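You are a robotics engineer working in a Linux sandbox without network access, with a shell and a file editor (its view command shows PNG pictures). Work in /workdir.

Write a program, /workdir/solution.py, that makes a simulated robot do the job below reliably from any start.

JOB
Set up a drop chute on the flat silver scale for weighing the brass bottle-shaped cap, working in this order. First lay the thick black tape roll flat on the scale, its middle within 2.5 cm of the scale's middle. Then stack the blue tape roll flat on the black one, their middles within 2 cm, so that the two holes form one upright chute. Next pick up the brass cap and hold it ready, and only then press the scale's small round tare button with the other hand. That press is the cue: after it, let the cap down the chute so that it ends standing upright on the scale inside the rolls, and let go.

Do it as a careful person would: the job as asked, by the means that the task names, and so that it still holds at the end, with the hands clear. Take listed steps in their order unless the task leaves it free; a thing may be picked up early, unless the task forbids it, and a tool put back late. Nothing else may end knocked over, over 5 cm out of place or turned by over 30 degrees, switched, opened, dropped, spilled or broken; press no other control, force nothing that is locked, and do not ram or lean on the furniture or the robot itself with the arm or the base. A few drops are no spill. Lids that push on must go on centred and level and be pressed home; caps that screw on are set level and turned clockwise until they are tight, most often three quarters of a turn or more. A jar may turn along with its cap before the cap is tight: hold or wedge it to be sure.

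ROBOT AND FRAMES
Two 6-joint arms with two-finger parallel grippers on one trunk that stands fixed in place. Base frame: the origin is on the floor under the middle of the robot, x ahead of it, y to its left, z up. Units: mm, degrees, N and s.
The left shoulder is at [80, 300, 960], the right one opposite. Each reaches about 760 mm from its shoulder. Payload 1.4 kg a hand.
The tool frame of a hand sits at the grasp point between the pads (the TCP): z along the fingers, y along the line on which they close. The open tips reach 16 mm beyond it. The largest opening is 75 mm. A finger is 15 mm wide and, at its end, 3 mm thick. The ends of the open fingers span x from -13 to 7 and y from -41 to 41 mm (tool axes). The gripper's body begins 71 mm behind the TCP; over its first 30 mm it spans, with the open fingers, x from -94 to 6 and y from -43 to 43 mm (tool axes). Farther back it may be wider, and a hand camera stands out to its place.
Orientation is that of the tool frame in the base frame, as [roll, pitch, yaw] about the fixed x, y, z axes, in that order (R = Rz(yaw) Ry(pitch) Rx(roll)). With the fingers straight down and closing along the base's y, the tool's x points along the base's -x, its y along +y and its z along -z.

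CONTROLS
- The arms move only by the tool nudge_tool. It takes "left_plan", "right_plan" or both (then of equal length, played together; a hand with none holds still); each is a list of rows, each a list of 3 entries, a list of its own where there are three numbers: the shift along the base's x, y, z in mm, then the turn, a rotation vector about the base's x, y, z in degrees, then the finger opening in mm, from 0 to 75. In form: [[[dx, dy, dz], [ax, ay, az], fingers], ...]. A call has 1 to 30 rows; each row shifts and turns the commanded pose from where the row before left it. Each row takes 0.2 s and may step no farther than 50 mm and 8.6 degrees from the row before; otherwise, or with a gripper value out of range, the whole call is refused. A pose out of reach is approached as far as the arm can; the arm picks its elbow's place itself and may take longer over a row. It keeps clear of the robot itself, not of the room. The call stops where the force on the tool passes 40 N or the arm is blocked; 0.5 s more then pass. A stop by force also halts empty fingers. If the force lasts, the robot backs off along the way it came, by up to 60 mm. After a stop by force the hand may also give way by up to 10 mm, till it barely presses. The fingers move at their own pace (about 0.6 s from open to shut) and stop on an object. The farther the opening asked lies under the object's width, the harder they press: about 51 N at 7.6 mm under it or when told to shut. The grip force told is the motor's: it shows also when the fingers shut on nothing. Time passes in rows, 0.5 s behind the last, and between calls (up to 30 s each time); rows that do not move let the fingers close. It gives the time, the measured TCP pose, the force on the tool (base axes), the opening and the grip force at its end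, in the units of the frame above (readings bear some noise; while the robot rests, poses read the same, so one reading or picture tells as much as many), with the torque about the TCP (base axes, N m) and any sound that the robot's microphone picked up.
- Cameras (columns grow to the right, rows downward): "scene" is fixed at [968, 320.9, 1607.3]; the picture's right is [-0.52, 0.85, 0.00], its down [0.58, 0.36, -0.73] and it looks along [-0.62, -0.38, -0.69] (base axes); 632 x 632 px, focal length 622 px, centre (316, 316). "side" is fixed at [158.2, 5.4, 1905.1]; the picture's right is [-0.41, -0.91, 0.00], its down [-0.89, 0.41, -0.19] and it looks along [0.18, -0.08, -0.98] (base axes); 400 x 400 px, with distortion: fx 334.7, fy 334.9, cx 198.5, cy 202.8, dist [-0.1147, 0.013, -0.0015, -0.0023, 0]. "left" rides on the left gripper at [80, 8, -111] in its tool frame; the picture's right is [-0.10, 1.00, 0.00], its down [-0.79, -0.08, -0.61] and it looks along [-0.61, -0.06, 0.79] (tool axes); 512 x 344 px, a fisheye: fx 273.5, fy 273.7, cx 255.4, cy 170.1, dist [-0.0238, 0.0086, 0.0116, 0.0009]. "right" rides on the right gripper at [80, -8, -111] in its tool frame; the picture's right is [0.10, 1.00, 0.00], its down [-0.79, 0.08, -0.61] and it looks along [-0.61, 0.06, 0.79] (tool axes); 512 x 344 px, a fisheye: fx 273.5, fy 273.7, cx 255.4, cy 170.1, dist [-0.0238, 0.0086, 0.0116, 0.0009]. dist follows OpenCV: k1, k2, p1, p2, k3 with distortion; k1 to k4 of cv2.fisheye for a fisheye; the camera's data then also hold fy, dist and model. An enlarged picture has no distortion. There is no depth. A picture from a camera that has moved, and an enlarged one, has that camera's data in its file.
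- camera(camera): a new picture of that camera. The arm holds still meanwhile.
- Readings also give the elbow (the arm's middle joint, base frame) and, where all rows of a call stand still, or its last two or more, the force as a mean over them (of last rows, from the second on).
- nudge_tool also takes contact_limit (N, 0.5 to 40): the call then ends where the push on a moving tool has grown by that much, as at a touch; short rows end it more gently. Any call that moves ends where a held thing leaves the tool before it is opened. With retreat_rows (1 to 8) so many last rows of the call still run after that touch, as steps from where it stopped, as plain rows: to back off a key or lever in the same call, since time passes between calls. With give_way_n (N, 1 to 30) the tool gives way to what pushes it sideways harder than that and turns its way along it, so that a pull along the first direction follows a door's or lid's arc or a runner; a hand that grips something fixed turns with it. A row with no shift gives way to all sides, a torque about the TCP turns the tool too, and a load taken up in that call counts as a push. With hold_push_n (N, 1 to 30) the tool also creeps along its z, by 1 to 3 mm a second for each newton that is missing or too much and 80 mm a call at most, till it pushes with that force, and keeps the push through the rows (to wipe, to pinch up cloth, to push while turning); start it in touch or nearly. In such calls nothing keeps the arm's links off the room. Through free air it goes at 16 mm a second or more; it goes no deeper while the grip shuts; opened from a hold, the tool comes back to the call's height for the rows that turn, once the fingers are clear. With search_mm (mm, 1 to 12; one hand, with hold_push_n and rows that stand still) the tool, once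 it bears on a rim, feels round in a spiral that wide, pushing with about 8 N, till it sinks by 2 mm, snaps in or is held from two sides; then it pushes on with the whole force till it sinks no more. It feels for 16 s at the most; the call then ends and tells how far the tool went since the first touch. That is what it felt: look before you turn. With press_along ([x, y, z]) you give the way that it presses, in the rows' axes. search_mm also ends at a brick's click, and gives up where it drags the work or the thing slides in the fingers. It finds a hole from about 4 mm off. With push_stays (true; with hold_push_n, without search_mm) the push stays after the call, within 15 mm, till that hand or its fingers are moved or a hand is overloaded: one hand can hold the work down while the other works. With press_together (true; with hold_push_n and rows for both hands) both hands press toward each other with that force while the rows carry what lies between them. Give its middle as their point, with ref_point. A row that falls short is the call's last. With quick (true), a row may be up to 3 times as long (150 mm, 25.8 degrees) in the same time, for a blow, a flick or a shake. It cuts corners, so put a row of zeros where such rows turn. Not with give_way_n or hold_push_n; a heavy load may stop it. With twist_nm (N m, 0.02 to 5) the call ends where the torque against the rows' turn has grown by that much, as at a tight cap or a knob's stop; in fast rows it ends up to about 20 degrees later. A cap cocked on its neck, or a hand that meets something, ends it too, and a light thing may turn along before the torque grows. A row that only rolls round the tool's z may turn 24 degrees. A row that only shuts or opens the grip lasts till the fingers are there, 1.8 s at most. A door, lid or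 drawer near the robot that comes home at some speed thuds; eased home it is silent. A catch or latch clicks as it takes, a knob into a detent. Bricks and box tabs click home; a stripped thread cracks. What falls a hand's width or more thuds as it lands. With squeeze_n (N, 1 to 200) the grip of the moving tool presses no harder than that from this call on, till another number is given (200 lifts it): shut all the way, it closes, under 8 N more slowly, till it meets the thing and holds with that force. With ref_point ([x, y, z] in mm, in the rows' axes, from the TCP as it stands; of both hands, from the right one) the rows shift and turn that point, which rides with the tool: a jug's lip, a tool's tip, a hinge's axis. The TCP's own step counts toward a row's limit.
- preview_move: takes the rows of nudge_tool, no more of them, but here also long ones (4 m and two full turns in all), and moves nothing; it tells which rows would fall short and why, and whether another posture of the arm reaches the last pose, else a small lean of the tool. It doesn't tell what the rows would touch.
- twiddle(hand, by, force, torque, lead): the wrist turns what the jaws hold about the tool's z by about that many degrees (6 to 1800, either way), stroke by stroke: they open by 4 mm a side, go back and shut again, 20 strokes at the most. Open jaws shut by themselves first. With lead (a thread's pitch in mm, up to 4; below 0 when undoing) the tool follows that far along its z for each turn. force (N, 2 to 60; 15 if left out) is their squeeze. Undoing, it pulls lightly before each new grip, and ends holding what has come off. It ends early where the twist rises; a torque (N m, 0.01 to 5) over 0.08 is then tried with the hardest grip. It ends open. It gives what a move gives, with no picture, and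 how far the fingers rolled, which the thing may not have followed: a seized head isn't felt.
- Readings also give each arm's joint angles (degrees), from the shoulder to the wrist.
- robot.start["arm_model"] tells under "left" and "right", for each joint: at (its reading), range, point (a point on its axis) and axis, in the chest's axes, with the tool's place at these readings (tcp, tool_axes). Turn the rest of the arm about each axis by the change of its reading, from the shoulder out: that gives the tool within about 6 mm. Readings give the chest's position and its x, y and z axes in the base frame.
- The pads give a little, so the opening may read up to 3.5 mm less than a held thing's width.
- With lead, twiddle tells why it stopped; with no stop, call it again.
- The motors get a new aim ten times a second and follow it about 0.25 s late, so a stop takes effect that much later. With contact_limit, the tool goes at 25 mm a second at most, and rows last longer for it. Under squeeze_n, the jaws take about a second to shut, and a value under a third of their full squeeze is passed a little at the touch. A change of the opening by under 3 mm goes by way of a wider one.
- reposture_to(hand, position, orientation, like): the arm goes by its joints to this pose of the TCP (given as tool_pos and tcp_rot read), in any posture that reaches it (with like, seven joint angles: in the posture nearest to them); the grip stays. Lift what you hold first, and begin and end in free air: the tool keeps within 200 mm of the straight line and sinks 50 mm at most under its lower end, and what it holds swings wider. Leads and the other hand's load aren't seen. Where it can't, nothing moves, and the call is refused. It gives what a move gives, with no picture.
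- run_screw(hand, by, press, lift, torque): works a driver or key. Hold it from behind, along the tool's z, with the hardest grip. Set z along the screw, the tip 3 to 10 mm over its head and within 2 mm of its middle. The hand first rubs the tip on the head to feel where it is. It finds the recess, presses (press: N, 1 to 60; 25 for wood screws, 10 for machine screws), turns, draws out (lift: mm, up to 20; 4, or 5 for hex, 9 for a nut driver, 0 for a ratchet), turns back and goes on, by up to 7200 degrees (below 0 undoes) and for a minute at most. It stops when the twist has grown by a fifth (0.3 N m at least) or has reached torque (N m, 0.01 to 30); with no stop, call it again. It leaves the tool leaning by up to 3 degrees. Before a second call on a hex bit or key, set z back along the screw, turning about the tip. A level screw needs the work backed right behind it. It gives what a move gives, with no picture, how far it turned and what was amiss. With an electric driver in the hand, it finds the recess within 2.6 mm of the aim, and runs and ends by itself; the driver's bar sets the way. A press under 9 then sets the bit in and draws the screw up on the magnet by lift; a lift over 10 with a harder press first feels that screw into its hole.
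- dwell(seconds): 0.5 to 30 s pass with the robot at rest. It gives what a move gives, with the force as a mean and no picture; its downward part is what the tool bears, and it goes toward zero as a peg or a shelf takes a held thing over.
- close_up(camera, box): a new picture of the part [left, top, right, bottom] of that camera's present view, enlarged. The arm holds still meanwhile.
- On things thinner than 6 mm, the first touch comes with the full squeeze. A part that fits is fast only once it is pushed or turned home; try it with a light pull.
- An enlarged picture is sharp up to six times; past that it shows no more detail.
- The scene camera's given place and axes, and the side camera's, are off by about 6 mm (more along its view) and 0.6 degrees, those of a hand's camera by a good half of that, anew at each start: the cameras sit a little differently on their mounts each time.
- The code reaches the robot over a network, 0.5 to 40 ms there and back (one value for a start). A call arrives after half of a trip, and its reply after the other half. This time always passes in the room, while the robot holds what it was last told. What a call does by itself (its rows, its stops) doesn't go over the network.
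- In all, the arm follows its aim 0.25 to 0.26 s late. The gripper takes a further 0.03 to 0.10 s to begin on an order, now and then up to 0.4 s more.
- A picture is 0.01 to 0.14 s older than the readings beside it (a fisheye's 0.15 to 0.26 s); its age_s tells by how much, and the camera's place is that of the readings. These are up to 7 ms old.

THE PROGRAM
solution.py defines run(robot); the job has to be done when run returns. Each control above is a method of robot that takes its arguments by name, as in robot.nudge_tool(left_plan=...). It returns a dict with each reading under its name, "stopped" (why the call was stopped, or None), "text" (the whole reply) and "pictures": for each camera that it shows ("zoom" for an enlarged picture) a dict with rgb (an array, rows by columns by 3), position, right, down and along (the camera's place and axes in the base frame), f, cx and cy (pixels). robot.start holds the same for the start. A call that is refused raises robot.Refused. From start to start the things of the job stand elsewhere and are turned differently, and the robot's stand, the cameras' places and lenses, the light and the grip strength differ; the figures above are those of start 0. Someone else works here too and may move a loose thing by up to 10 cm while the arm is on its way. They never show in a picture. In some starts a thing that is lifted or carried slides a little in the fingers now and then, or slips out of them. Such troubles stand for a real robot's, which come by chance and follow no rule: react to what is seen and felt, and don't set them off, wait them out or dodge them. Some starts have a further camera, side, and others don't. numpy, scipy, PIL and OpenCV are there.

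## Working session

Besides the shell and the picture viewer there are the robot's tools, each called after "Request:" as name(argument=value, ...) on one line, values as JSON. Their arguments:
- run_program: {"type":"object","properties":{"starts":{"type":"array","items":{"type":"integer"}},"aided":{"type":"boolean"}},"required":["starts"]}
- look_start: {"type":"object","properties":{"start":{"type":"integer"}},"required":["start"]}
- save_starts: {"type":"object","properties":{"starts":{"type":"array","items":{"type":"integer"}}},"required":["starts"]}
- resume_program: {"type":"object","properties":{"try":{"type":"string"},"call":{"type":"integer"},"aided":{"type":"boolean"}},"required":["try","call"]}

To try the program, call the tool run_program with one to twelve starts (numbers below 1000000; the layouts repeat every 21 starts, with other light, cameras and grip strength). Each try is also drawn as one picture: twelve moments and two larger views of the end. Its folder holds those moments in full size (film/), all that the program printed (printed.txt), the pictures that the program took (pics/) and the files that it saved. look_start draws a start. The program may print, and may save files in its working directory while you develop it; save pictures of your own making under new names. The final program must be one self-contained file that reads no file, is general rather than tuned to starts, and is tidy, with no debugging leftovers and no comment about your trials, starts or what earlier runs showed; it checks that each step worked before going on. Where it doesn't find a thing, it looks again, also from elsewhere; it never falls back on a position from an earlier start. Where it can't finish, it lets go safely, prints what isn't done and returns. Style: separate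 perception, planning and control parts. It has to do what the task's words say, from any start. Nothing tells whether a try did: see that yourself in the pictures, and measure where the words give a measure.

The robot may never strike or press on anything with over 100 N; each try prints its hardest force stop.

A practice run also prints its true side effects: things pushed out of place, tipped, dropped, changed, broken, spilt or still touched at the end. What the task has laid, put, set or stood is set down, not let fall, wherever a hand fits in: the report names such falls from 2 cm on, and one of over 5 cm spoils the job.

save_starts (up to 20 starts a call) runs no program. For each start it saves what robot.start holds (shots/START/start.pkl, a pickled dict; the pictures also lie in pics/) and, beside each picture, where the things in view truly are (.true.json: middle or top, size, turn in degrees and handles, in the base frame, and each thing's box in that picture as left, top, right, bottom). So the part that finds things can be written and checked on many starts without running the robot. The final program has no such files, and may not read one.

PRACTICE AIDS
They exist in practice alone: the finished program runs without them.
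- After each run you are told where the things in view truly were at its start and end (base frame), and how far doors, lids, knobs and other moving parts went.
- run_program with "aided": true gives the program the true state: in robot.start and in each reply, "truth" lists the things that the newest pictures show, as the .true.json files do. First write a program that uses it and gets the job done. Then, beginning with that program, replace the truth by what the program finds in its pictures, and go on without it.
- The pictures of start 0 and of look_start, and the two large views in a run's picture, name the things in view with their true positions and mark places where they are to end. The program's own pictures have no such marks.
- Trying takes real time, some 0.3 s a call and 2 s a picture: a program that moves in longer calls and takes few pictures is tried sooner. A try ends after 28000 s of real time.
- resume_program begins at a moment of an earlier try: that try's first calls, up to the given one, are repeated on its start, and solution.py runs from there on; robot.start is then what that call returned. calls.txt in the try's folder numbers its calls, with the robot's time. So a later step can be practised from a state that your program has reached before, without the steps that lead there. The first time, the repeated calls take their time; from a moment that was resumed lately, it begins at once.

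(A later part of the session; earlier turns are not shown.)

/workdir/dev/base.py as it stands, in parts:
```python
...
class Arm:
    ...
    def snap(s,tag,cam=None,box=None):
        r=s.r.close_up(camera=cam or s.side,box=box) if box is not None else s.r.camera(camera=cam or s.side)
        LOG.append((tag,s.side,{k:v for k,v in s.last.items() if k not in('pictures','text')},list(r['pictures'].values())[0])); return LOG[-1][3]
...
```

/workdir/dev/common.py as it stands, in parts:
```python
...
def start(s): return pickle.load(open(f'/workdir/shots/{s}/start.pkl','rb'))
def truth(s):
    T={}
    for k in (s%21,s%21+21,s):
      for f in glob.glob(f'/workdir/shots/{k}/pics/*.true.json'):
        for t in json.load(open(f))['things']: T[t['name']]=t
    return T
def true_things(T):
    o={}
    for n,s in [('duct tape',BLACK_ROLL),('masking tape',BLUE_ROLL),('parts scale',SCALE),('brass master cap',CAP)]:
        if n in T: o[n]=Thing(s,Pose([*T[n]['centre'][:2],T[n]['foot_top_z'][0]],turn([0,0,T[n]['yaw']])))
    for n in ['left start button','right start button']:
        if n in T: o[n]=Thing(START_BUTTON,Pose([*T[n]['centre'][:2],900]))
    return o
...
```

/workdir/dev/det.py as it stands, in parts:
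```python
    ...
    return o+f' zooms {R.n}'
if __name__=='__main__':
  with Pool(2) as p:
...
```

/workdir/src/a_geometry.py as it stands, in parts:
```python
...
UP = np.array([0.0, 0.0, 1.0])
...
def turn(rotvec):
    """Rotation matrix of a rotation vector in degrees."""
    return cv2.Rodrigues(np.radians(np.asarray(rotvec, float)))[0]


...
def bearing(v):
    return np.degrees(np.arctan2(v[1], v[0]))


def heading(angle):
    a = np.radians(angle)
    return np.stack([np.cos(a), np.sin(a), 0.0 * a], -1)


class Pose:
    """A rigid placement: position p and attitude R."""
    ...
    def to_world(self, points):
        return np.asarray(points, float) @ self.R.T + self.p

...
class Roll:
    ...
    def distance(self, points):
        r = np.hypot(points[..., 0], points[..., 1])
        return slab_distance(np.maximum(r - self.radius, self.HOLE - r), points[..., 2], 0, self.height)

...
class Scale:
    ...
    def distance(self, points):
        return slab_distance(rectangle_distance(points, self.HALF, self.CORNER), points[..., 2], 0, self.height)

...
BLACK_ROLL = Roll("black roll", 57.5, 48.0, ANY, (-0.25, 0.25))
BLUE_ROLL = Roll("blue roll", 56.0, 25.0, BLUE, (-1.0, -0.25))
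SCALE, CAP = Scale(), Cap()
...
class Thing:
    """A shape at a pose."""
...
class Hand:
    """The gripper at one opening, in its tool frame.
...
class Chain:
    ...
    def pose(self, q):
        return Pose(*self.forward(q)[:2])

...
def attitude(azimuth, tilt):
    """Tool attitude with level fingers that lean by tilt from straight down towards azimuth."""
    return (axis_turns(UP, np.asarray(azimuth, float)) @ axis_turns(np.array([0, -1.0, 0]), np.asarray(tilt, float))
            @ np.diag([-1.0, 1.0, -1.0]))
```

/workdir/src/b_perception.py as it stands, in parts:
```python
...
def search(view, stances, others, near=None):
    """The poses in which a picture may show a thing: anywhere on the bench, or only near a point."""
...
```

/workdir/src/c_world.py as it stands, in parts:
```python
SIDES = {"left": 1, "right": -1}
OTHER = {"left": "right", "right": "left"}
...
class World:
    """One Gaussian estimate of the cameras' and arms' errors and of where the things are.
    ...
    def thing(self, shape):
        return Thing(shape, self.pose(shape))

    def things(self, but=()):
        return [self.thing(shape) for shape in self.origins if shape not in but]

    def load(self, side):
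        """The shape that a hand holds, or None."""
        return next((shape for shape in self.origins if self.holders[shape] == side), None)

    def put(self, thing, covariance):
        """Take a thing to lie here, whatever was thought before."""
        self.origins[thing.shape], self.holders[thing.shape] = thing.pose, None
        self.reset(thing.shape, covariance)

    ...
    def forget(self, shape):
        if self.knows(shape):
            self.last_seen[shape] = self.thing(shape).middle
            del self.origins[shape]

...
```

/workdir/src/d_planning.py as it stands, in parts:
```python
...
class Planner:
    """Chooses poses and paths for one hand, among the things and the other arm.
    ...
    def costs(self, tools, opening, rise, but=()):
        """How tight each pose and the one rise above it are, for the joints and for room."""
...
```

```bash
cd /workdir; awk '$1>=15 && $1<=130' runs/018_start10/log.txt | grep -v -- '-- pick' | cut -c1-230; cat runs/018_start10/printed.txt
```

```text
 15 LOOK scene   b0:0.95 b1:0.84 blu:0.99 bla:1.00e[1 -5 -0]lean0/0 bra:0.84e[1 -5 0]lean0/0 sca:0.99e[-1 -5 -1]lean0/0 
 15 == take_hold right black roll
 16 t36 r 3 cmd [0.0 0.0 0.0] lag [-0.1 0.1 0.1] F [2 0 3] w 46.0 45.9  
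 17 t42 r 24 cmd [229.3 466.4 -77.9] lag [0.4 -0.1 5.4] F [-6 -7 -3] w 46.0 45.9  
 18 LOOK scene   b0:0.95 b1:0.80 blu:1.00 bla:1.00e[1 -5 -0]lean0/0 bra:0.73e[1 -5 0]lean0/0 sca:1.00e[-1 -5 -1]lean0/0 
 20 LOOK right   b1:0.90 bla:0.97 bra:0.68 corr [2.2 -5.3 -2.3 -0.6 0.2 0.4]
 21 t45 r 7 cmd [-2.8 6.1 -19.5] lag [1.1 -1.6 5.1] F [0 0 1] w 46.0 45.9  
 22 t47 r 6 cmd [-1.1 1.7 -12.3] lag [-1.6 1.5 -4.4] F [-2 -2 0] w 46.0 45.9  
 23 LOOK scene   b0:0.95 b1:0.84 blu:1.00 bla:0.99 bra:0.78 sca:1.00e[-1 -5 -1]lean0/0 
 25 LOOK right   b1:0.94 bla:0.96 bra:0.76 corr [0.1 -0.3 -0.4 -0.1 -0.1 0.0]
 26 t50 r 8 cmd [1.9 -1.2 -18.6] lag [-0.9 0.6 0.0] F [1 2 2] w 46.0 45.9  
 27 t52 r 6 cmd [1.0 -0.4 -9.4] lag [-0.4 -0.5 -6.5] F [3 3 1] w 46.0 45.9  
 29 LOOK right   bla:0.88 bra:0.89e[2 -5 0]lean0/0 corr [-1.4 1.5 -0.2 -0.2 -0.1 0.2]
 30 t55 r 4 cmd [2.0 -1.1 0.1] lag [0.1 0.7 0.2] F [2 3 1] w 46.0 45.9  
 31 t56 r 3 cmd [0.0 0.0 0.0] lag [-0.3 0.6 -2.4] F [1 2 0] w 0.0 24.0 {'squeeze_n': 200} 
 32 t58 r 8 cmd [-0.4 -0.3 35.0] lag [-6.4 -7.3 -15.1] F [-4 -5 -4] w 0.0 21.9  
 33 t60 r 6 cmd [-0.2 -0.1 14.4] lag [7.2 6.0 14.3] F [1 -1 0] w 0.0 0.0  {'stopped': 'stopped in row 6 (right hand): the held thing left the tool; the commanded pose is now the measured one'}
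 33 == clear_hands
 34 t63 r 12 cmd [-0.6 -0.6 56.4] lag [-0.9 -1.2 5.4] F [-6 -6 -4] w 0.0 0.0  
 35 t68 r 24 cmd [-225.5 -467.7 32.5] lag [4.3 -0.5 -4.6] F [1 -1 2] w 0.0 0.0  
 36 t70 r 3 cmd [0.0 0.0 0.0] lag [-0.1 0.7 -0.3] F [2 0 2] w 40.0 39.9  
 36 == survey
 37 LOOK scene   b0:0.95 b1:0.84 blu:1.00 bra:0.83e[2 -5 0]lean0/0 sca:0.99e[-0 -5 -1]lean0/0 
 43 == find_again black roll
 44 -- find  black roll True 13.9s
 44 == take_hold right black roll
 45 t81 r 3 cmd [0.0 0.0 0.0] lag [-0.3 0.2 -0.1] F [2 -1 1] w 46.0 45.9  
 46 t86 r 24 cmd [221.8 468.0 -72.8] lag [-3.8 -2.4 4.1] F [-6 -6 -3] w 46.0 45.9  
 47 LOOK scene   b0:0.97 b1:0.84 blu:1.00 bra:0.78e[2 -5 0]lean0/0 sca:1.00e[-0 -5 -1]lean0/0 bla:1.00 
 49 LOOK right   b1:0.90 bra:0.77 bla:0.97 corr [-0.1 -0.7 0.5 -0.1 -0.0 -0.0]
 50 t90 r 7 cmd [4.0 3.4 -20.3] lag [0.7 0.4 4.1] F [-0 -1 2] w 46.0 45.9  
 51 t92 r 7 cmd [-0.6 -0.4 -12.2] lag [0.8 1.0 -2.8] F [2 2 2] w 46.0 45.9  
 52 t94 r 6 cmd [-0.8 -1.0 -3.3] lag [0.1 0.6 -5.5] F [3 2 1] w 46.0 45.9  
 53 LOOK scene   b0:0.95 b1:0.84 blu:0.99 bra:0.82 sca:1.00e[-0 -5 -1]lean0/0 bla:0.99 
 55 LOOK right   bra:0.82 bla:0.92 corr [0.2 -0.1 -0.6 -0.0 0.0 0.0]
 56 t97 r 8 cmd [0.0 -0.3 -14.8] lag [-0.0 -0.2 -7.5] F [5 4 1] w 46.0 45.9  
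 58 LOOK right   bra:0.84 bla:0.95 corr [-0.0 0.2 -0.3 -0.0 0.0 0.0]
 59 t100 r 3 cmd [0.0 0.0 0.0] lag [-0.2 1.3 1.6] F [5 5 1] w 0.0 20.7 {'squeeze_n': 200} 
 60 t102 r 8 cmd [-0.3 -0.3 35.0] lag [-6.3 -6.8 -15.2] F [-4 -4 -4] w 0.0 20.7  
 61 t104 r 6 cmd [-0.1 -0.1 14.6] lag [0.1 -0.1 5.7] F [-6 -6 -5] w 0.0 20.7  
 62 LOOK scene   b0:0.95 b1:0.84 blu:1.00 bra:0.81 sca:1.00e[-0 -5 -1]lean0/0 bla:0.99e[1 -5 -2]lean1/1 
 64 LOOK right   bra:0.76e[2 -5 0]lean0/0 bla:0.78e[1 -4 -0]lean1/1 corr [0.7 -0.1 -0.9 0.1 -0.0 0.0]
 64 == set_down right scale
 64 -- place right [0.0 14.7 0.0] 0.1s
 65 t108 r 17 cmd [62.4 -241.1 11.3] lag [-1.3 74.2 7.8] F [-9 -4 -3] w 0.0 0.0  {'stopped': 'stopped in row 11 (right hand): the held thing left the tool; the commanded pose is now the measured one'}
 65 !! set_down right scale Setback('the black roll has slipped out of the fingers')
 65 == clear_hands
 66 t110 r 9 cmd [-0.5 -0.3 37.5] lag [-0.7 0.7 -0.2] F [-5 -2 -3] w 0.0 0.0  
 67 t115 r 20 cmd [-280.1 -296.8 38.4] lag [4.5 1.4 -4.1] F [1 1 2] w 0.0 0.0  
 68 t116 r 3 cmd [0.0 0.0 0.0] lag [-0.6 0.2 -0.1] F [2 1 2] w 40.0 39.9  
 68 == survey
 69 LOOK scene   b0:0.97 b1:0.84 blu:0.99 bra:0.83e[2 -5 0]lean0/0 sca:0.96e[0 -5 -1]lean0/0 
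 75 == find_again black roll
 76 -- find  black roll True 15.0s
 76 == take_hold left black roll
 77 t127 l 3 cmd [0.0 0.0 0.0] lag [0.0 0.0 0.0] F [-0 0 0] w 46.0 45.9  
 78 t131 l 19 cmd [276.0 -261.8 -87.9] lag [-3.5 2.6 1.0] F [-3 1 -0] w 46.0 45.9  
 79 LOOK scene   b0:0.95 b1:0.84 blu:0.99 bra:0.83e[2 -5 0]lean0/0 sca:1.00e[0 -5 -1]lean0/0 bla:0.98 
 81 LOOK left   b0:0.89 b1:0.98 blu:0.00 bra:0.87 sca:0.69 bla:0.85 corr [-4.4 -5.1 -3.2 -0.7 0.5 -0.3]
 82 t134 l 7 cmd [8.4 2.4 -16.8] lag [2.7 -4.1 7.8] F [-1 -0 2] w 46.0 45.9  
 83 t136 l 6 cmd [-2.6 4.1 -12.3] lag [-0.4 -0.3 -3.4] F [1 0 2] w 46.0 45.9  
 84 LOOK scene   b0:0.95 b1:0.80 blu:1.00 bra:0.76 sca:1.00 bla:0.98 
 86 LOOK left   b0:0.96 b1:0.98 bra:0.79 sca:0.78 bla:0.80 corr [-0.7 -1.5 -0.2 -0.1 0.1 -0.1]
 87 t140 l 7 cmd [1.1 1.6 -19.3] lag [0.6 0.8 2.2] F [1 -1 2] w 46.0 45.9  
 88 t142 l 6 cmd [-0.5 -0.8 -10.8] lag [-0.4 -0.1 0.1] F [-0 -1 2] w 46.0 45.9  
 89 t143 l 5 cmd [0.4 0.1 -4.9] lag [-0.6 0.2 -1.2] F [-0 1 1] w 46.0 45.9  
 91 LOOK left   b1:0.95 bra:0.68 sca:0.72 bla:0.66 corr [0.3 0.3 -0.1 0.0 0.1 0.1]
 92 t146 l 3 cmd [0.0 0.0 0.0] lag [0.3 -0.4 0.0] F [-1 1 2] w 0.0 22.5 {'squeeze_n': 200} 
 93 t148 l 8 cmd [-0.3 0.1 34.9] lag [-7.7 4.2 -31.5] F [-2 1 -4] w 0.0 21.6  
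 94 t150 l 8 cmd [-0.2 0.1 31.4] lag [9.4 -3.1 13.8] F [1 -1 -0] w 0.0 0.0  {'stopped': 'stopped in row 7 (left hand): the held thing left the tool; the commanded pose is now the measured one'}
 94 == clear_hands
 95 t152 l 9 cmd [-0.3 0.1 49.7] lag [0.2 0.1 -6.6] F [-0 0 -2] w 0.0 0.0  
 96 t156 l 18 cmd [-277.3 254.3 48.4] lag [1.3 0.9 6.3] F [2 -1 -0] w 0.0 0.0  
 97 t158 l 3 cmd [0.0 0.0 0.0] lag [-0.4 -0.4 0.5] F [1 1 2] w 40.0 39.9  
 97 == survey
 98 LOOK scene   b0:0.95 b1:0.83 blu:1.00 bra:0.86 sca:0.95 
104 == find_again black roll
105 -- find  black roll True 12.2s
105 == take_hold left black roll
106 t168 l 3 cmd [0.0 0.0 0.0] lag [-0.4 -0.2 -0.4] F [0 -0 -1] w 46.0 45.9  
107 t173 l 18 cmd [263.7 -249.3 -87.0] lag [-4.4 0.8 1.1] F [-3 3 -1] w 46.0 45.9  
108 LOOK scene   b0:0.97 b1:0.80 blu:1.00 bra:0.82 sca:1.00 bla:0.93 
110 LOOK left   b0:0.92 b1:0.97 bra:0.87 sca:0.66 bla:0.84 corr [0.3 0.6 0.0 -0.1 0.0 -0.0]
111 t176 l 8 cmd [4.0 -1.7 -18.7] lag [2.9 -0.3 5.9] F [1 0 2] w 46.0 45.9  
112 t178 l 6 cmd [-2.7 0.2 -12.2] lag [0.5 0.4 0.6] F [-2 1 1] w 46.0 45.9  
113 t180 l 5 cmd [-0.5 -0.4 -6.4] lag [0.3 0.7 -3.0] F [-3 0 -0] w 46.0 45.9  
114 LOOK scene   b0:1.00 b1:0.84 blu:1.00 bra:0.81 sca:1.00 bla:0.95 
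116 LOOK left   b0:0.89 b1:0.92 bra:0.80 bla:0.72 corr [-0.1 -0.1 -0.0 -0.1 0.0 -0.0]
117 t183 l 7 cmd [-0.1 -0.7 -16.6] lag [0.3 -0.7 1.7] F [-0 1 2] w 46.0 45.9  
118 t185 l 6 cmd [-0.2 0.7 -9.2] lag [-0.1 -0.4 2.1] F [1 1 1] w 46.0 45.9  
119 t186 l 5 cmd [0.1 0.4 -5.3] lag [-0.7 0.1 -1.1] F [0 1 2] w 46.0 45.9  
121 LOOK left   b1:0.81 bra:0.80 bla:0.76 corr [0.0 -0.1 -0.2 -0.1 0.0 -0.0]
122 t189 l 3 cmd [0.0 0.0 0.0] lag [-0.2 -0.9 -0.6] F [-1 0 2] w 0.0 22.2 {'squeeze_n': 200} 
123 t192 l 8 cmd [-0.2 0.1 34.9] lag [-7.1 3.5 -29.9] F [-0 -1 -4] w 0.0 21.9  
124 t194 l 8 cmd [-0.2 0.1 29.8] lag [-0.7 0.5 -5.4] F [0 1 -5] w 0.0 21.9  
125 LOOK scene   b0:0.95 b1:0.80 blu:1.00 bra:0.80 sca:1.00 bla:0.99e[1 -4 1]lean5/4 
127 LOOK left   b0:0.93 b1:0.97 bra:0.81 bla:0.76e[2 -4 -1]lean5/4 corr [-0.5 -0.6 -0.7 0.1 0.1 -0.1]
127 == set_down left scale
127 -- place left [0.1 -31.4 0.0] 0.1s
128 t199 l 16 cmd [41.3 -165.1 26.5] lag [4.5 3.5 11.1] F [-7 5 -5] w 0.0 21.9  
129 LOOK scene   b0:0.95 b1:0.84 bra:0.85 sca:0.99 bla:1.00e[0 -5 -0]lean1/1 
Setback: the black roll has slipped out of the fingers.
Setback: the black roll has slipped out of the fingers.
Setback: the black roll has slipped out of the fingers.
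Setback: the blue roll has moved.
DROP blue roll ['set_down', 'travel'] 12 21
Setback: the blue roll has slipped out of the fingers.
Done: the cap stands upright in the chute on the tared scale.
calls 299 real 551 
```

```bash
cd /workdir; cat > dev/grips.py <<'E'
import re,glob,sys
for d in sorted(glob.glob('runs/0*_start*')):
    if int(d[5:8])<int(sys.argv[1]): continue
    try: L=open(d+'/log.txt').read().split('\n')
    except: continue
    out=[];cur=None
    for l in L:
        m=re.search(r'== take_hold (\w+) (\w+)',l)
        if m: cur=[m[1][0],m[2],[]]; out.append(cur); st=0
        m=re.search(r' t\d+ ([lr]) .* w (\S+) (\S+) (.*)',l)
        if m and cur and m[1]==cur[0]:
            if float(m[2])==0 and st<2:
                st=1
                if not cur[2] or abs(float(m[3])-cur[2][-1])>0.25: cur[2].append(float(m[3]))
                if 'stopped' in m[4]: cur[2].append(-1.)
            elif st==1: st=2
        if 'DROP' in l and cur: cur[2].append(-9.); st=2
    print(d[5:], ' | '.join(f"{c[0]}{c[1][:3]} "+' '.join({-1:'STOP',-9:'INJ'}.get(w,str(w)) for w in c[2]) for c in out))
E
python dev/grips.py 15; grep -m3 -n "grip" runs/018_start10/calls.txt | cut -c1-300; sed -n 28,34p runs/018_start10/calls.txt | cut -c1-400
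```

```text
015_start15 rbla  | rbla 21.2 | rblu 16.6 | rbra 13.7
016_start11 lbla 21.2 | rblu 16.8 | lbra 14.0
016_start14 lbla 22.4 21.8 | rblu 18.0 | rbra 14.1
016_start18 lbla  | lbla 22.8 22.4 | rblu 19.1 18.2 | lbra 13.9
016_start19 lbla 21.6 | lblu 18.8 | lbra 14.0
016_start21 lbla 21.5 | rblu 18.5 | lbra 13.8
016_start24 lbla 21.6 | lblu 18.8 | lbra 13.7
016_start3 lbla 21.8 | lblu 18.8 18.5 | lbra 13.9
016_start8 lbla 22.8 | rblu 18.5 | lbra 13.8
017_start1 lbra 13.7 39.9 INJ | lbra 
017_start2 lbra 14.0 0.0
017_start4 lbra 13.9 39.9 INJ | lbra 14.5 13.9
017_start5 lbra 13.8 40.0 INJ | lbra 14.7 14.4 14.1
017_start6 lbra 14.1 39.8 INJ | lbra 14.7 14.1
017_start7 lbra 13.9 39.8 INJ
018_start0 lbla 21.4 | rblu 18.5 | lbra 13.9 39.9 INJ | lbra 13.9
018_start1 lbla 22.4 | rblu 17.5 | lbra 13.7 39.5 INJ | lbra 13.7
018_start10 rbla 24.0 21.9 0.0 STOP 0.0 | rbla 20.7 0.0 STOP 0.0 | lbla 22.5 21.6 0.0 STOP 0.0 | lbla 22.2 21.9 | rblu  | rblu 16.5 45.6 INJ | rblu 18.6 | lbra 13.8
018_start12 lbla  | lbla 21.1 20.7 | rblu 19.5 | lbra 13.7 39.8 INJ | lblu 16.0 | rbla 21.1
018_start13 lbla 22.4 0.0 STOP 0.0 | lbla 22.4 21.2 | rblu 16.8 | lbra 14.0 39.8 INJ | rbra 14.0
018_start16 lbla 21.8 45.7 INJ | rbla 21.1 | rblu 16.2 | lbra 13.8
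018_start17 lbla 21.6 45.4 INJ | lbla 25.2 20.9 | rblu 18.0 | lbra 14.0
018_start2 lbla 22.1 | rblu 18.8 | lbra 14.0 40.0 INJ | lbra 14.5 13.7 | lbra 13.7 0.0 STOP 0.0 | rbra  | rbra 13.9
018_start3 lbla 22.1 | lblu 18.5 | lbra 13.9 39.9 INJ | lbra 13.9
018_start4 lbla 21.1 | rblu 18.8 18.5 | lbra 13.9 39.9 INJ | lbra 14.9 14.2 | lbra 13.9
018_start6 lbla 21.6 | lblu 18.2 46.2 INJ | lblu 17.8 | lbra 13.9
018_start9 lbla  | lbla 21.4 0.0 STOP 0.0 | lbla 21.1 | lblu 19.1 | lbra 13.9 39.9 INJ | lbra 14.5 0.0 STOP 0.0 | lbra 13.9 0.0 STOP 0.0 | lbra 14.5 13.9 | lbra 13.9
28 53.3 s dwell
29 53.3 s camera
30 54.8 s nudge_tool
31 56.1 s nudge_tool
32 58.2 s nudge_tool
33 60.1 s nudge_tool
34 63.1 s nudge_tool
```

```bash
cd /workdir; python - <<'E'
import pickle,glob,numpy as np
for d in sorted(glob.glob('runs/01[678]_start*')):
    S=pickle.load(open(d+'/snap.pkl','rb'))
    out={}
    for n,cam,st,orig,rd,tr in S:
        for k,side in st[3].items():
            if side: out.setdefault((k[:3],side[0]),set()).add(round(rd[side+'_gripper_force']))
    print(d[5:],out)
E
for s in 9 2 13; do echo "== $s"; grep -B4 -E 'left the tool' runs/018_start$s/log.txt | cut -c1-200; done
```

```text
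== 9
 49 LOOK scene   b0:0.95 b1:0.86 blu:0.99 bra:0.85 sca:0.99 bla:-e[-3 -2 1]lean4/4 
 51 LOOK left   b0:0.89 bra:0.96 sca:0.74 bla:0.83>[5 -1 -1]e[2 -3 0]lean4/4 corr [-0.7 -0.4 -0.8 -0.0 0.0 -0.1]
 51 == set_down left scale
 51 -- place left [0.0 -25.8 0.0] 0.1s
 52 t88 l 18 cmd [63.8 -265.9 19.2] lag [7.7 86.2 15.2] F [3 -0 2] w 0.0 0.0  {'stopped': 'stopped in row 12 (left hand): the held thing left the tool; the commanded pose is now the measured one'}
--
185 t274 l 6 cmd [0.2 0.2 -7.9] lag [-0.9 -0.2 -0.9] F [0 0 1] w 40.0 39.9  
187 LOOK left   b0:0.91 blu:0.93 sca:0.73 bla:0.81 bra:0.00 corr [0.1 -0.0 0.1 0.0 0.1 0.0]
188 t279 l 3 cmd [0.0 0.0 0.0] lag [0.6 -1.4 -1.6] F [-2 0 1] w 0.0 14.5 {'squeeze_n': 6} 
189 t282 l 11 cmd [-0.4 -0.1 84.9] lag [-6.8 -0.9 -26.1] F [-1 0 -5] w 0.0 14.5  
190 t284 l 8 cmd [-0.1 -0.0 26.1] lag [7.9 2.4 16.2] F [-0 0 -0] w 0.0 0.0  {'stopped': 'stopped in row 8 (left hand): the held thing left the tool; the commanded pose is now the measured one'}
--
234 == press_tare left right
235 t339 r 3 cmd [0.0 0.0 0.0] lag [0.0 0.0 0.0] F [-0 -0 1] w 0.0 0.0  
235 == hold_ready left right
235 -- touch right cost 0.24 at [454 188 936] az 44 tilt 50 roll 0 0.3s
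236 t342 l 8 cmd [12.1 22.6 22.5] lag [6.3 -2.2 12.6] F [-0 0 -0] w 0.0 0.0  {'stopped': 'stopped in row 8 (left hand): the held thing left the tool; the commanded pose is now the measured one'}
== 2
207 LOOK left   b0:0.97 b1:0.96 blu:1.00 bla:0.77 sca:0.92 bra:0.96 corr [-0.2 -0.7 -0.1 -0.1 -0.0 -0.1]
208 t307 l 3 cmd [0.0 0.0 0.0] lag [0.0 0.3 -1.2] F [1 -0 2] w 0.0 13.7 {'squeeze_n': 200} 
209 t310 l 8 cmd [-0.1 0.0 34.9] lag [-4.1 1.9 -16.3] F [-2 1 -3] w 0.0 0.0  
209 == clear_hands
210 t310 l 9 cmd [-0.2 0.1 43.0] lag [0.5 -0.4 -42.1] F [1 -0 0] w 0.0 0.0  {'stopped': 'stopped in row 1 (left hand): the held thing left the tool; the commanded pose is now the measured one'}
210 !! clear_hands Setback('the left hand was stopped in row 1 (left hand): the held thing left the tool; the commanded pose is now the measured one')
== 13
 33 LOOK scene   b0:0.87 b1:0.87 blu:0.98e[6 -0 1]lean0/0 bla:0.98>[2 1 -2]e[4 1 -1]lean5/4 bra:0.90 sca:0.92e[7 0 -0]lean0/0 
 35 LOOK left   bla:0.84e[5 1 -0]lean5/4 bra:0.95 corr [-0.8 -0.1 0.3 0.1 0.1 -0.1]
 35 == set_down left scale
 35 -- place left [0.0 -29.5 0.0] 0.1s
 36 t57 l 25 cmd [-77.2 -347.1 18.2] lag [32.2 291.3 19.7] F [-2 -1 -2] w 0.0 0.0  {'stopped': 'stopped in row 8 (left hand): the held thing left the tool; the commanded pose is now the measured one'}Traceback (most recent call last):
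  File "<stdin>", line 5, in <module>
ValueError: too many values to unpack (expected 6)
```

```bash
cd /workdir; python - <<'E'
import pickle,glob,numpy as np
for d in sorted(glob.glob('runs/01[78]_start*')):
    S=pickle.load(open(d+'/snap.pkl','rb'))
    out={}
    for n,cam,st,orig,rd,tr in S:
        for k,side in st[3].items():
            if side: out.setdefault((k[:3],side[0]),set()).add(round(rd[side+'_gripper_force']))
    print(d[5:],out)
E
awk '$1>=195 && $1<=290' runs/018_start2/log.txt | grep -v -- '-- pick' | cut -c1-200; cat runs/018_start2/printed.txt
```

```text
196 LOOK left   b0:0.99 b1:0.95 blu:0.91 bla:0.86 sca:0.88 bra:0.90 corr [-0.7 0.2 0.2 0.1 -0.0 -0.0]
197 t294 l 8 cmd [6.1 -1.8 -18.1] lag [0.8 -1.1 4.1] F [-1 1 1] w 40.0 39.7  
198 t296 l 6 cmd [-0.8 1.0 -11.1] lag [0.4 -0.3 -0.7] F [-1 0 1] w 40.0 39.7  
199 t298 l 5 cmd [-0.4 0.3 -4.4] lag [0.2 0.1 -0.0] F [0 0 2] w 40.0 39.7  
200 LOOK scene   b0:0.97 b1:0.90 blu:1.00 sca:0.94 bra:0.82 
202 LOOK left   b0:0.96 b1:0.92 blu:0.85 bla:0.00 sca:0.87 bra:1.00 corr [0.1 -0.1 -0.2 0.0 -0.1 0.0]
203 t301 l 7 cmd [-0.3 0.1 -15.3] lag [0.2 -0.7 0.5] F [-1 -0 2] w 40.0 39.7  
204 t303 l 6 cmd [-0.2 0.7 -8.0] lag [-0.5 -0.6 0.4] F [0 0 1] w 40.0 39.7  
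205 t305 l 5 cmd [0.4 0.6 -2.4] lag [-0.0 -0.2 -0.4] F [-0 -0 2] w 40.0 39.7  
207 LOOK left   b0:0.97 b1:0.96 blu:1.00 bla:0.77 sca:0.92 bra:0.96 corr [-0.2 -0.7 -0.1 -0.1 -0.0 -0.1]
208 t307 l 3 cmd [0.0 0.0 0.0] lag [0.0 0.3 -1.2] F [1 -0 2] w 0.0 13.7 {'squeeze_n': 200} 
209 t310 l 8 cmd [-0.1 0.0 34.9] lag [-4.1 1.9 -16.3] F [-2 1 -3] w 0.0 0.0  
209 == clear_hands
210 t310 l 9 cmd [-0.2 0.1 43.0] lag [0.5 -0.4 -42.1] F [1 -0 0] w 0.0 0.0  {'stopped': 'stopped in row 1 (left hand): the held thing left the tool; the commanded pose is now the measured one'}
210 !! clear_hands Setback('the left hand was stopped in row 1 (left hand): the held thing left the tool; the commanded pose is now the measured one')
210 == clear_hands
211 t313 l 9 cmd [-0.2 0.1 42.1] lag [0.4 -0.4 -7.3] F [0 0 -2] w 0.0 0.0  
212 t316 l 16 cmd [-189.6 198.1 50.1] lag [1.2 0.4 5.2] F [0 -1 -2] w 0.0 0.0  
213 t318 l 3 cmd [0.0 0.0 0.0] lag [-0.5 0.1 0.6] F [-1 -1 -2] w 40.0 40.0  
213 == survey
214 LOOK scene   b0:0.97 b1:0.91 blu:1.00 sca:0.96 
220 == find_again brass cap
221 -- find  brass cap True 8.7s
221 -- touch right cost 0.19 at [434 -167 937] az 27 tilt 40 roll 0 0.6s
221 -- touch left cost 0.22 at [432 -160 936] az -37 tilt 50 roll 0 0.3s
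221 == take_hold right brass cap
222 t332 r 25 cmd [184.7 508.1 -52.4] lag [-0.8 -3.1 3.2] F [-4 -5 -2] w 40.0 40.0  
223 LOOK scene   b0:0.97 b1:0.91 blu:1.00 sca:0.95 bra:0.87 
225 LOOK right   b0:0.98 bra:0.89 corr [-0.2 -0.2 -1.1 -0.1 0.2 0.0]
226 t336 r 8 cmd [1.0 3.3 -19.2] lag [0.8 1.4 4.7] F [1 0 2] w 40.0 40.0  
227 t338 r 7 cmd [-0.8 -1.4 -11.9] lag [0.1 1.0 -6.7] F [2 2 1] w 40.0 40.0  
228 LOOK scene   b0:1.00 b1:0.91 blu:1.00 sca:0.95 bra:0.91 
230 LOOK right   b0:0.95 bra:0.91 corr [-0.4 0.3 -0.0 -0.1 0.1 0.1]
231 t341 r 8 cmd [0.5 -1.1 -15.2] lag [-0.6 0.4 -3.4] F [4 3 1] w 40.0 40.0  
232 t343 r 7 cmd [0.4 -0.4 -5.7] lag [0.2 0.3 -5.2] F [4 5 1] w 40.0 40.0  
234 LOOK right   b0:0.94 bra:0.93 corr [-0.9 0.4 -0.8 -0.0 0.0 0.1]
235 t347 r 10 cmd [-0.1 -0.1 51.0] lag [0.5 0.1 7.7] F [-4 -5 -2] w 40.0 40.0  
236 LOOK scene   b0:1.00 b1:0.91 blu:1.00 sca:0.96 bra:0.85 
238 LOOK right   b0:0.95 bra:0.90 corr [-0.2 0.2 0.1 0.0 0.1 0.0]
239 t351 r 7 cmd [0.3 -0.9 -17.0] lag [-1.5 -0.5 1.1] F [-2 -3 -2] w 40.0 40.0  
240 t352 r 6 cmd [1.5 0.5 -9.1] lag [0.7 0.4 3.6] F [0 0 2] w 40.0 40.0  
241 t354 r 6 cmd [-0.7 -0.3 -6.4] lag [0.3 -0.4 -4.0] F [2 3 2] w 40.0 40.0  
242 LOOK scene   b0:1.00 b1:0.91 blu:1.00 sca:0.94 bra:0.91 
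244 LOOK right   b0:0.95 bra:0.88 corr [-0.6 0.4 0.3 0.0 0.0 0.1]
245 t357 r 7 cmd [0.4 0.0 -13.8] lag [-0.3 0.4 -1.8] F [3 2 1] w 40.0 40.0  
246 t359 r 6 cmd [0.2 -0.3 -6.0] lag [0.3 0.0 -3.6] F [3 3 1] w 40.0 40.0  
248 LOOK right   b0:0.95 bra:0.93 corr [-0.6 0.2 -0.7 -0.0 -0.0 0.1]
249 t363 r 10 cmd [-0.2 -0.2 49.3] lag [0.4 0.2 7.7] F [-5 -5 -3] w 40.0 40.0  
250 LOOK scene   b0:0.98 b1:0.91 blu:1.00 sca:0.95 bra:0.87 
252 LOOK right   b0:0.97 bra:0.88 corr [-0.1 0.3 0.3 0.0 0.0 0.0]
253 t366 r 7 cmd [-0.1 -0.4 -17.1] lag [-0.1 -0.2 4.1] F [0 2 2] w 40.0 40.0  
254 t368 r 7 cmd [0.0 0.2 -10.6] lag [-0.1 -0.0 -2.5] F [0 2 2] w 40.0 40.0  
255 LOOK scene   b0:1.00 b1:0.91 blu:1.00 sca:0.94 bra:0.91 
257 LOOK right   b0:0.95 bra:0.91 corr [-0.1 0.2 0.2 -0.0 0.0 0.0]
258 t372 r 8 cmd [0.2 -0.0 -16.7] lag [-0.2 -0.1 -6.6] F [2 2 1] w 40.0 40.0  
259 t374 r 6 cmd [0.2 0.2 -4.1] lag [0.1 0.1 -4.8] F [4 4 1] w 40.0 40.0  
261 LOOK right   b0:0.91 bra:0.93 corr [-0.2 -0.0 -0.7 -0.0 0.0 0.0]
262 t378 r 10 cmd [-0.2 -0.2 50.6] lag [0.7 0.3 8.2] F [-3 -3 -3] w 40.0 40.0  
262 !! take_hold right brass cap Setback('the fingers do not come to rest at the brass cap')
262 == clear_hands
263 t383 r 25 cmd [-189.5 -507.7 54.6] lag [2.4 -1.3 -2.2] F [2 -1 -0] w 40.0 40.0  
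263 == survey
264 LOOK scene   b0:0.98 b1:0.91 blu:1.00 sca:0.95 bra:0.87 
264 -- touch right cost 0.19 at [434 -166 937] az 27 tilt 40 roll 0 0.9s
264 -- touch left cost 0.22 at [432 -160 936] az -37 tilt 50 roll 0 0.3s
264 == take_hold right brass cap
265 t390 r 25 cmd [185.6 509.2 -51.4] lag [-4.0 -1.2 3.7] F [-5 -6 -2] w 40.0 40.0  
266 LOOK scene   b0:1.00 b1:0.91 blu:1.00 sca:0.95 bra:0.88 
268 LOOK right   b0:0.98 bra:0.88 corr [0.5 -0.4 -0.3 -0.1 0.1 -0.0]
269 t394 r 7 cmd [3.5 1.8 -19.7] lag [0.9 1.4 2.1] F [-6 -7 -3] w 40.0 40.0  
270 t396 r 7 cmd [-0.8 -1.4 -10.9] lag [0.4 0.4 -0.5] F [2 0 2] w 40.0 40.0  
271 t397 r 6 cmd [-0.4 -0.4 -4.5] lag [-0.3 0.3 -1.4] F [2 2 2] w 40.0 40.0  
272 LOOK scene   b0:0.97 b1:0.91 blu:1.00 sca:0.95 bra:0.91 
274 LOOK right   b0:0.95 bra:0.91 corr [-0.2 0.1 0.1 0.0 0.0 0.0]
275 t401 r 8 cmd [0.6 -0.2 -14.8] lag [-0.1 0.4 -8.5] F [4 4 2] w 40.0 40.0  
277 LOOK right   b0:0.95 bra:0.97 corr [-0.0 -0.1 -0.7 -0.0 0.0 0.0]
278 t404 r 3 cmd [0.0 0.0 0.0] lag [-0.1 -0.3 -0.3] F [1 1 -0] w 0.0 13.9 {'squeeze_n': 200} 
279 t406 r 9 cmd [-0.2 -0.2 35.0] lag [-4.5 -4.6 -8.3] F [-5 -5 -5] w 0.0 13.9  
280 LOOK scene   b0:0.98 b1:0.91 blu:1.00 sca:0.95 bra:0.92e[-2 4 0]lean2/2 
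282 LOOK right   b0:0.97 bra:0.97e[-2 3 0]lean1/2 corr [-0.0 -0.0 0.1 -0.1 0.1 -0.0]
282 == press_tare right left
283 t409 l 3 cmd [0.0 0.0 0.0] lag [0.1 -0.5 0.0] F [0 1 1] w 0.0 0.0  
283 == hold_ready right left
283 -- touch left cost 0.22 at [432 -160 936] az -37 tilt 50 roll 0 0.3s
284 t416 r 30 cmd [-25.8 -499.3 58.4] lag [-2.9 6.3 3.3] F [0 0 -0] w 0.0 13.9  
285 t418 r 6 cmd [21.3 -3.0 -28.3] lag [-0.3 0.3 1.4] F [-1 0 -0] w 0.0 13.9  
286 t424 l 29 cmd [140.1 -520.4 -102.9] lag [-2.1 0.5 7.8] F [-1 2 0] w 0.0 0.0  
287 LOOK scene   b0:1.00 b1:0.91 blu:0.99 sca:0.85 bra:1.00>[-3 3 1]e[-3 4 1]lean1/1 
289 LOOK left   b1:0.95 blu:0.80 bla:0.66 sca:0.73 bra:0.93e[-2 3 2]lean1/1 corr [-2.5 -0.7 -2.0 0.3 -0.2 -0.2]
290 t428 l 7 cmd [4.5 -0.2 -21.8] lag [-0.6 -1.8 0.2] F [0 0 2] w 0.0 0.0  
DROP brass cap ['hold_ready'] 2 13
Setback: the brass cap has slipped out of the fingers.
Setback: the brass cap has slipped out of the fingers.
Setback: the left hand was stopped in row 1 (left hand): the held thing left the tool; the commanded pose is now the measured one.
Setback: the fingers do not come to rest at the brass cap.
Done: the cap stands upright in the chute on the tared scale.
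calls 326 real 585 Traceback (most recent call last):
  File "<stdin>", line 5, in <module>
ValueError: too many values to unpack (expected 6)
```

```bash
cd /workdir; cat dev/lying.py dev/common.py dev/edit.py; ls dev; awk '$1>=150' runs/018_start12/log.txt | grep -E 'pick_lying|find|DROP|==' | cut -c1-160 | head -30
```

```text
exec(open('dev/common.py').read())
S=start(4); w=World(S)
rest={s:Pose([290,SIDES[s]*360,1085],attitude(-12*SIDES[s],30)) for s in SIDES}
for y in (255,-255): w.put(f'b{y}',Thing(START_BUTTON,Pose([1685,y,900])),np.eye(6))
def cands(axis,rolls): return [(roll,tilt,turn(roll*axis)@attitude(bearing(sign*axis),tilt)) for sign in (1,-1) for tilt in range(-40,61,10) for roll in rolls]
for rolls in ([0],[0,12,-12,24,-24,36,-36]):
  print(rolls)
  for x in (450,550,650,720,780):
    row=''
    for y in (300,150,0):
      for a in range(0,360,30):
        w.put(CAP.name,Thing(CAP,Pose(np.array([x,y,918.3])-39*heading(a),turn(90*heading(a+90)))),np.eye(6)); cap=w.pose(CAP.name)
        best=np.inf
        for side in SIDES:
            P=Planner(w,side,rest[OTHER[side]]); c=cands(cap.R[:,2],rolls)
            tools=[Pose(cap.to_world(73*UP)-R@Hand.PINCH,R) for _,_,R in c]
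            best=min(best,P.costs(tools,40,80,[CAP.name]).min())
        row+='.' if best<.5 else 'o' if best<2 else 'X'
      row+='  '
    print(x,row)
import sys,os,pickle,glob,json,time
os.environ['OMP_NUM_THREADS']='1'; os.environ['OPENBLAS_NUM_THREADS']='1'
exec(''.join(open(f).read() for f in sorted(glob.glob('/workdir/src/*.py'))))
cv2.setNumThreads(1)
from PIL import Image
np.set_printoptions(suppress=True,linewidth=200,precision=1)
def start(s): return pickle.load(open(f'/workdir/shots/{s}/start.pkl','rb'))
def truth(s):
    T={}
    for k in (s%21,s%21+21,s):
      for f in glob.glob(f'/workdir/shots/{k}/pics/*.true.json'):
        for t in json.load(open(f))['things']: T[t['name']]=t
    return T
def true_things(T):
    o={}
    for n,s in [('duct tape',BLACK_ROLL),('masking tape',BLUE_ROLL),('parts scale',SCALE),('brass master cap',CAP)]:
        if n in T: o[n]=Thing(s,Pose([*T[n]['centre'][:2],T[n]['foot_top_z'][0]],turn([0,0,T[n]['yaw']])))
    for n in ['left start button','right start button']:
        if n in T: o[n]=Thing(START_BUTTON,Pose([*T[n]['centre'][:2],900]))
    return o
def draw(view,things,z=2,flip=False):
    rgb=view.rgb.copy(); rgb[view.hidden>0,1]+=.08
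    im=cv2.resize((np.clip(rgb,0,1)*255).astype(np.uint8),None,fx=z,fy=z,interpolation=cv2.INTER_CUBIC)
    for t in things:
        e=Edges(view,t,[x for x in things if x is not t and not isinstance(x.shape,Hand)])
        for p in e.pixels: cv2.circle(im,tuple(np.round(((p+.5)*z-.5)*8).astype(int)),8,(255,0,255),-1,cv2.LINE_AA,3)
    return np.ascontiguousarray(im[::-1,::-1]) if flip else im
def sub(path, pairs):
    s=open(path).read()
    for a,b in pairs:
        assert s.count(a)==1,(path,a,s.count(a))
        s=s.replace(a,b)
    open(path,'w').write(s)
base.py
build.sh
cal.pkl
cal.py
cal2.py
caponly.py
capz.py
common.py
dbg.py
det.py
dim.py
edit.py
ekf.py
fing.py
grips.py
hook.py
lib.py
lying.py
m0.png
m12.png
m18.png
m6.png
mont.py
plan.py
reach.py
scen.py
scen.sh
summ.py
tune.py
tune2.py
tune3.py
v.png
v1.py
v2.py
z.py
157 == set_down left
177 == clear_hands
177 == survey
178 == stand_cap_up
178 -- pick_lying_cap left cost inf at [594 150 923] az 96 tilt 54 roll -40 0.1s
178 -- pick_lying_cap right cost inf at [594 150 923] az 96 tilt 54 roll -40 0.1s
178 == shift black roll
178 == take_hold right black roll
198 == set_down right
220 == clear_hands
220 == survey
221 == stand_cap_up
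221 -- pick_lying_cap left cost inf at [594 150 923] az 96 tilt 54 roll -40 0.3s
221 -- pick_lying_cap right cost inf at [594 150 923] az 96 tilt 54 roll -40 0.2s
221 == clear_hands
221 == survey
222 == stand_cap_up
222 -- pick_lying_cap left cost inf at [594 150 923] az 96 tilt 54 roll -40 0.1s
222 -- pick_lying_cap right cost inf at [594 150 923] az 96 tilt 54 roll -40 0.1s
222 == clear_hands
222 == survey
223 == stand_cap_up
223 -- pick_lying_cap left cost inf at [594 150 923] az 96 tilt 54 roll -40 0.1s
223 -- pick_lying_cap right cost inf at [594 150 923] az 96 tilt 54 roll -40 0.1s
223 == clear_hands
223 == survey
224 == stand_cap_up
224 -- pick_lying_cap left cost inf at [594 150 923] az 96 tilt 54 roll -40 0.1s
224 -- pick_lying_cap right cost inf at [594 150 923] az 96 tilt 54 roll -40 0.1s
224 == clear_hands
```

View /workdir/runs/018_start12/film.png

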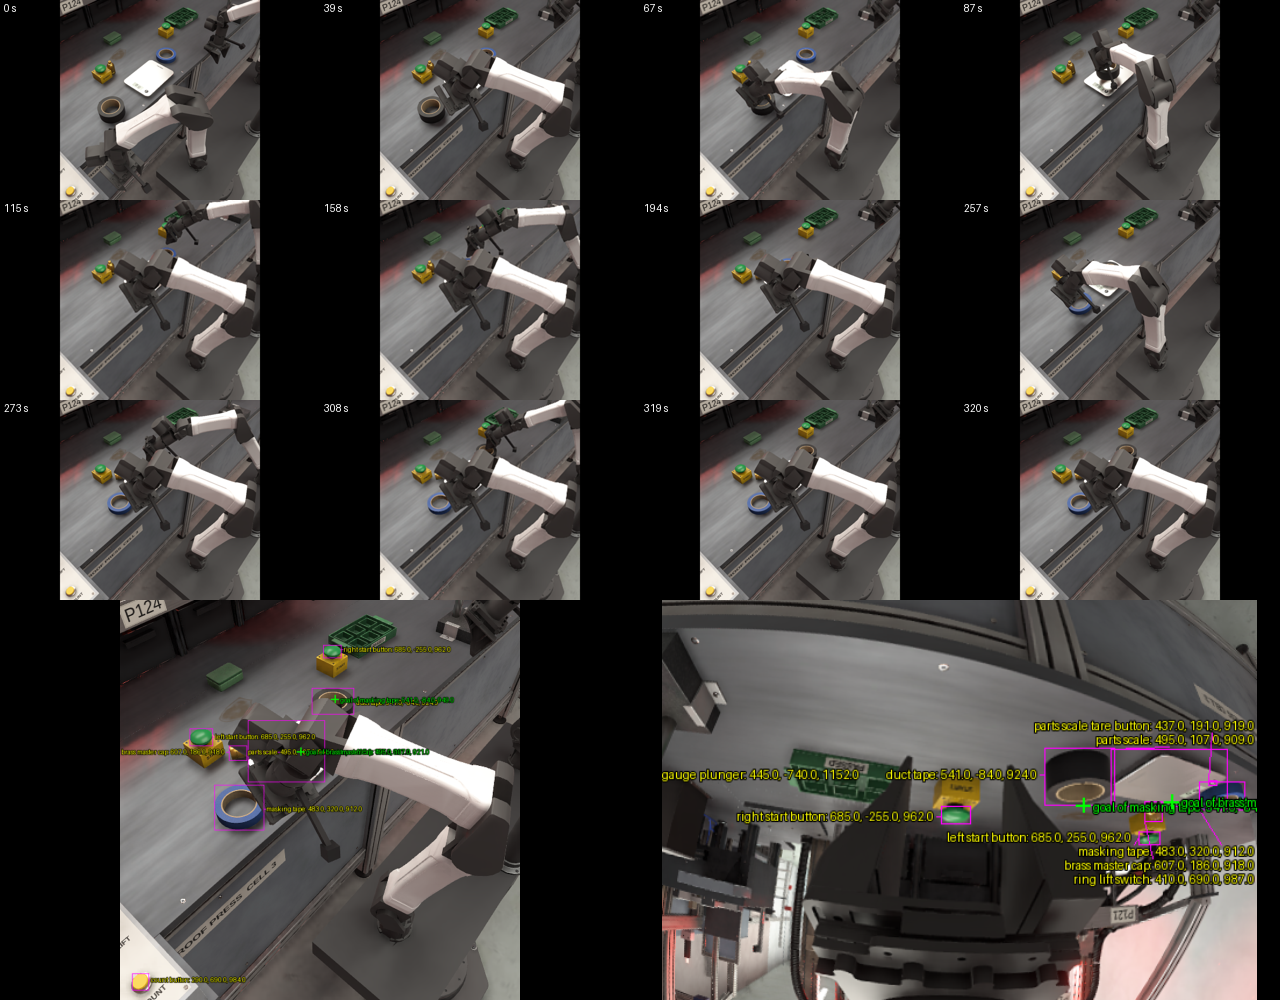

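```bash
cd /workdir; sed -i "s/for n in \['left start button','right start button'\]:/for n,s in zip(['left start button','right start button'],FIXTURES):/; s/Thing(START_BUTTON,Pose/Thing(s,Pose/" dev/common.py
cat > dev/lying.py <<'E'
exec(open('dev/common.py').read())
rest={s:Pose([290,SIDES[s]*360,1085],attitude(-12*SIDES[s],30)) for s in SIDES}
rng=np.random.default_rng(1)
def cases(n):
  for s in range(21):
    w=World(start(s)); T=true_things(truth(s))
    for t in T.values(): w.put(t,np.eye(6))
    top=w.thing(SCALE).top; home=w.pose(CAP).p.copy(); w.forget(CAP)
    w.put(Thing(BLACK_ROLL,Pose(top)),np.eye(6)); w.put(Thing(BLUE_ROLL,Pose(top+48*UP)),np.eye(6))
    k=0
    while k<n:
        a=rng.uniform(0,360); f=max(0,rng.uniform(-.8,.7))
        c=home+f*(top-home)*[1,1,0]+39*heading(a)+np.r_[rng.normal(0,30,2),0]; c[2]=918.3
        cap=Thing(CAP,Pose(c-39*heading(a),turn(90*heading(a+90))))
        if min(o.distance(cap.hull).min() for o in w.things(but=[CAP]))<0: continue
        w.put(cap,np.eye(6)); k+=1
        yield s,w
def best(w,opening,rolls,tilts,z=73,rise=60):
    cap=w.pose(CAP); axis=cap.R[:,2]; b=np.inf
    for side in SIDES:
        P=Planner(w,side,rest[OTHER[side]])
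        Rs=[turn(roll*axis)@attitude(bearing(sign*axis),tilt) for sign in (1,-1) for tilt in tilts for roll in rolls]
        b=min(b,P.costs([Pose(cap.to_world(z*UP)-R@Hand.PINCH,R) for R in Rs],opening,rise,[CAP]).min())
    return b
if __name__=='__main__':
  res=[]
  for s,w in cases(6):
    r=[best(w,40,range(-40,41,8),range(-40,57,4)),best(w,26,range(-40,41,8),range(-40,57,4)),best(w,26,range(-64,65,8),range(-40,61,4)),best(w,50,range(-40,41,8),range(-40,61,4),30),best(w,50,range(-40,41,8),range(-40,61,4),10)]
    res.append(r); c=w.thing(CAP).middle
    if not np.isfinite(r[1]): print(s,c.round(),'reach',round(min(np.linalg.norm((w.thing(CAP).top-w.chains[x].shoulder)[:2]) for x in SIDES)),'az',round(bearing(w.pose(CAP).R[:,2])),np.round(r,1))
  res=np.isfinite(res); print(res.mean(0).round(2).tolist(),res.any(1).mean())
E
time python dev/lying.py
```

```text
5 [762.  43. 918.] reach 782 az 10 [inf inf inf inf inf]
5 [755. 151. 918.] reach 732 az 46 [inf inf 0.4 inf inf]
5 [739. 130. 918.] reach 720 az -75 [inf inf 0.3 inf inf]
5 [644.  94. 918.] reach 598 az -143 [inf inf 1.1 1.2 inf]
7 [754. 346. 918.] reach 690 az 104 [inf inf 0.2 inf inf]
7 [762. 327. 918.] reach 731 az 48 [inf inf 0.4 1.6 inf]
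8 [743.  90. 918.] reach 736 az 41 [inf inf inf inf inf]
8 [685.  26. 918.] reach 667 az -138 [inf inf inf inf inf]
8 [663.  42. 918.] reach 695 az -30 [inf inf inf 0.5 0.4]
8 [685.  65. 918.] reach 702 az 9 [inf inf inf inf 1.3]
8 [729.  77. 918.] reach 744 az -19 [inf inf inf inf 0.7]
8 [684. 120. 918.] reach 660 az 60 [inf inf inf 0.9 0.9]
11 [776.  99. 918.] reach 772 az -60 [inf inf inf inf inf]
11 [741. 130. 918.] reach 740 az -27 [inf inf inf inf 0.5]
11 [757. 225. 918.] reach 709 az 73 [inf inf 0.5 inf inf]
12 [682. 145. 918.] reach 619 az -139 [inf inf 1.6 inf inf]
13 [709.  89. 918.] reach 679 az -115 [inf inf 0.2 inf inf]
13 [778. 123. 918.] reach 772 az -47 [inf inf inf inf inf]
15 [705. -57. 918.] reach 706 az -46 [inf inf 0.3 inf inf]
16 [723. -28. 918.] reach 732 az -46 [inf inf 0.4 inf inf]
17 [704.  61. 918.] reach 723 az -3 [inf inf inf 1.  0.6]
17 [741.  69. 918.] reach 748 az 25 [inf inf 0.7 inf inf]
18 [774. 266. 918.] reach 741 az 46 [inf inf inf inf inf]
18 [764. 251. 918.] reach 714 az 74 [inf inf inf inf inf]
18 [836. 248. 918.] reach 814 az -25 [inf inf inf inf inf]
18 [790. 230. 918.] reach 747 az -77 [inf inf inf inf inf]
18 [837. 199. 918.] reach 822 az -5 [inf inf inf inf inf]
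18 [758.  94. 918.] reach 755 az -64 [inf inf inf inf inf]
[0.78, 0.78, 0.87, 0.78, 0.8] 0.9126984126984127
real	2m8.376s
user	2m6.913s
sys	0m0.383s
```

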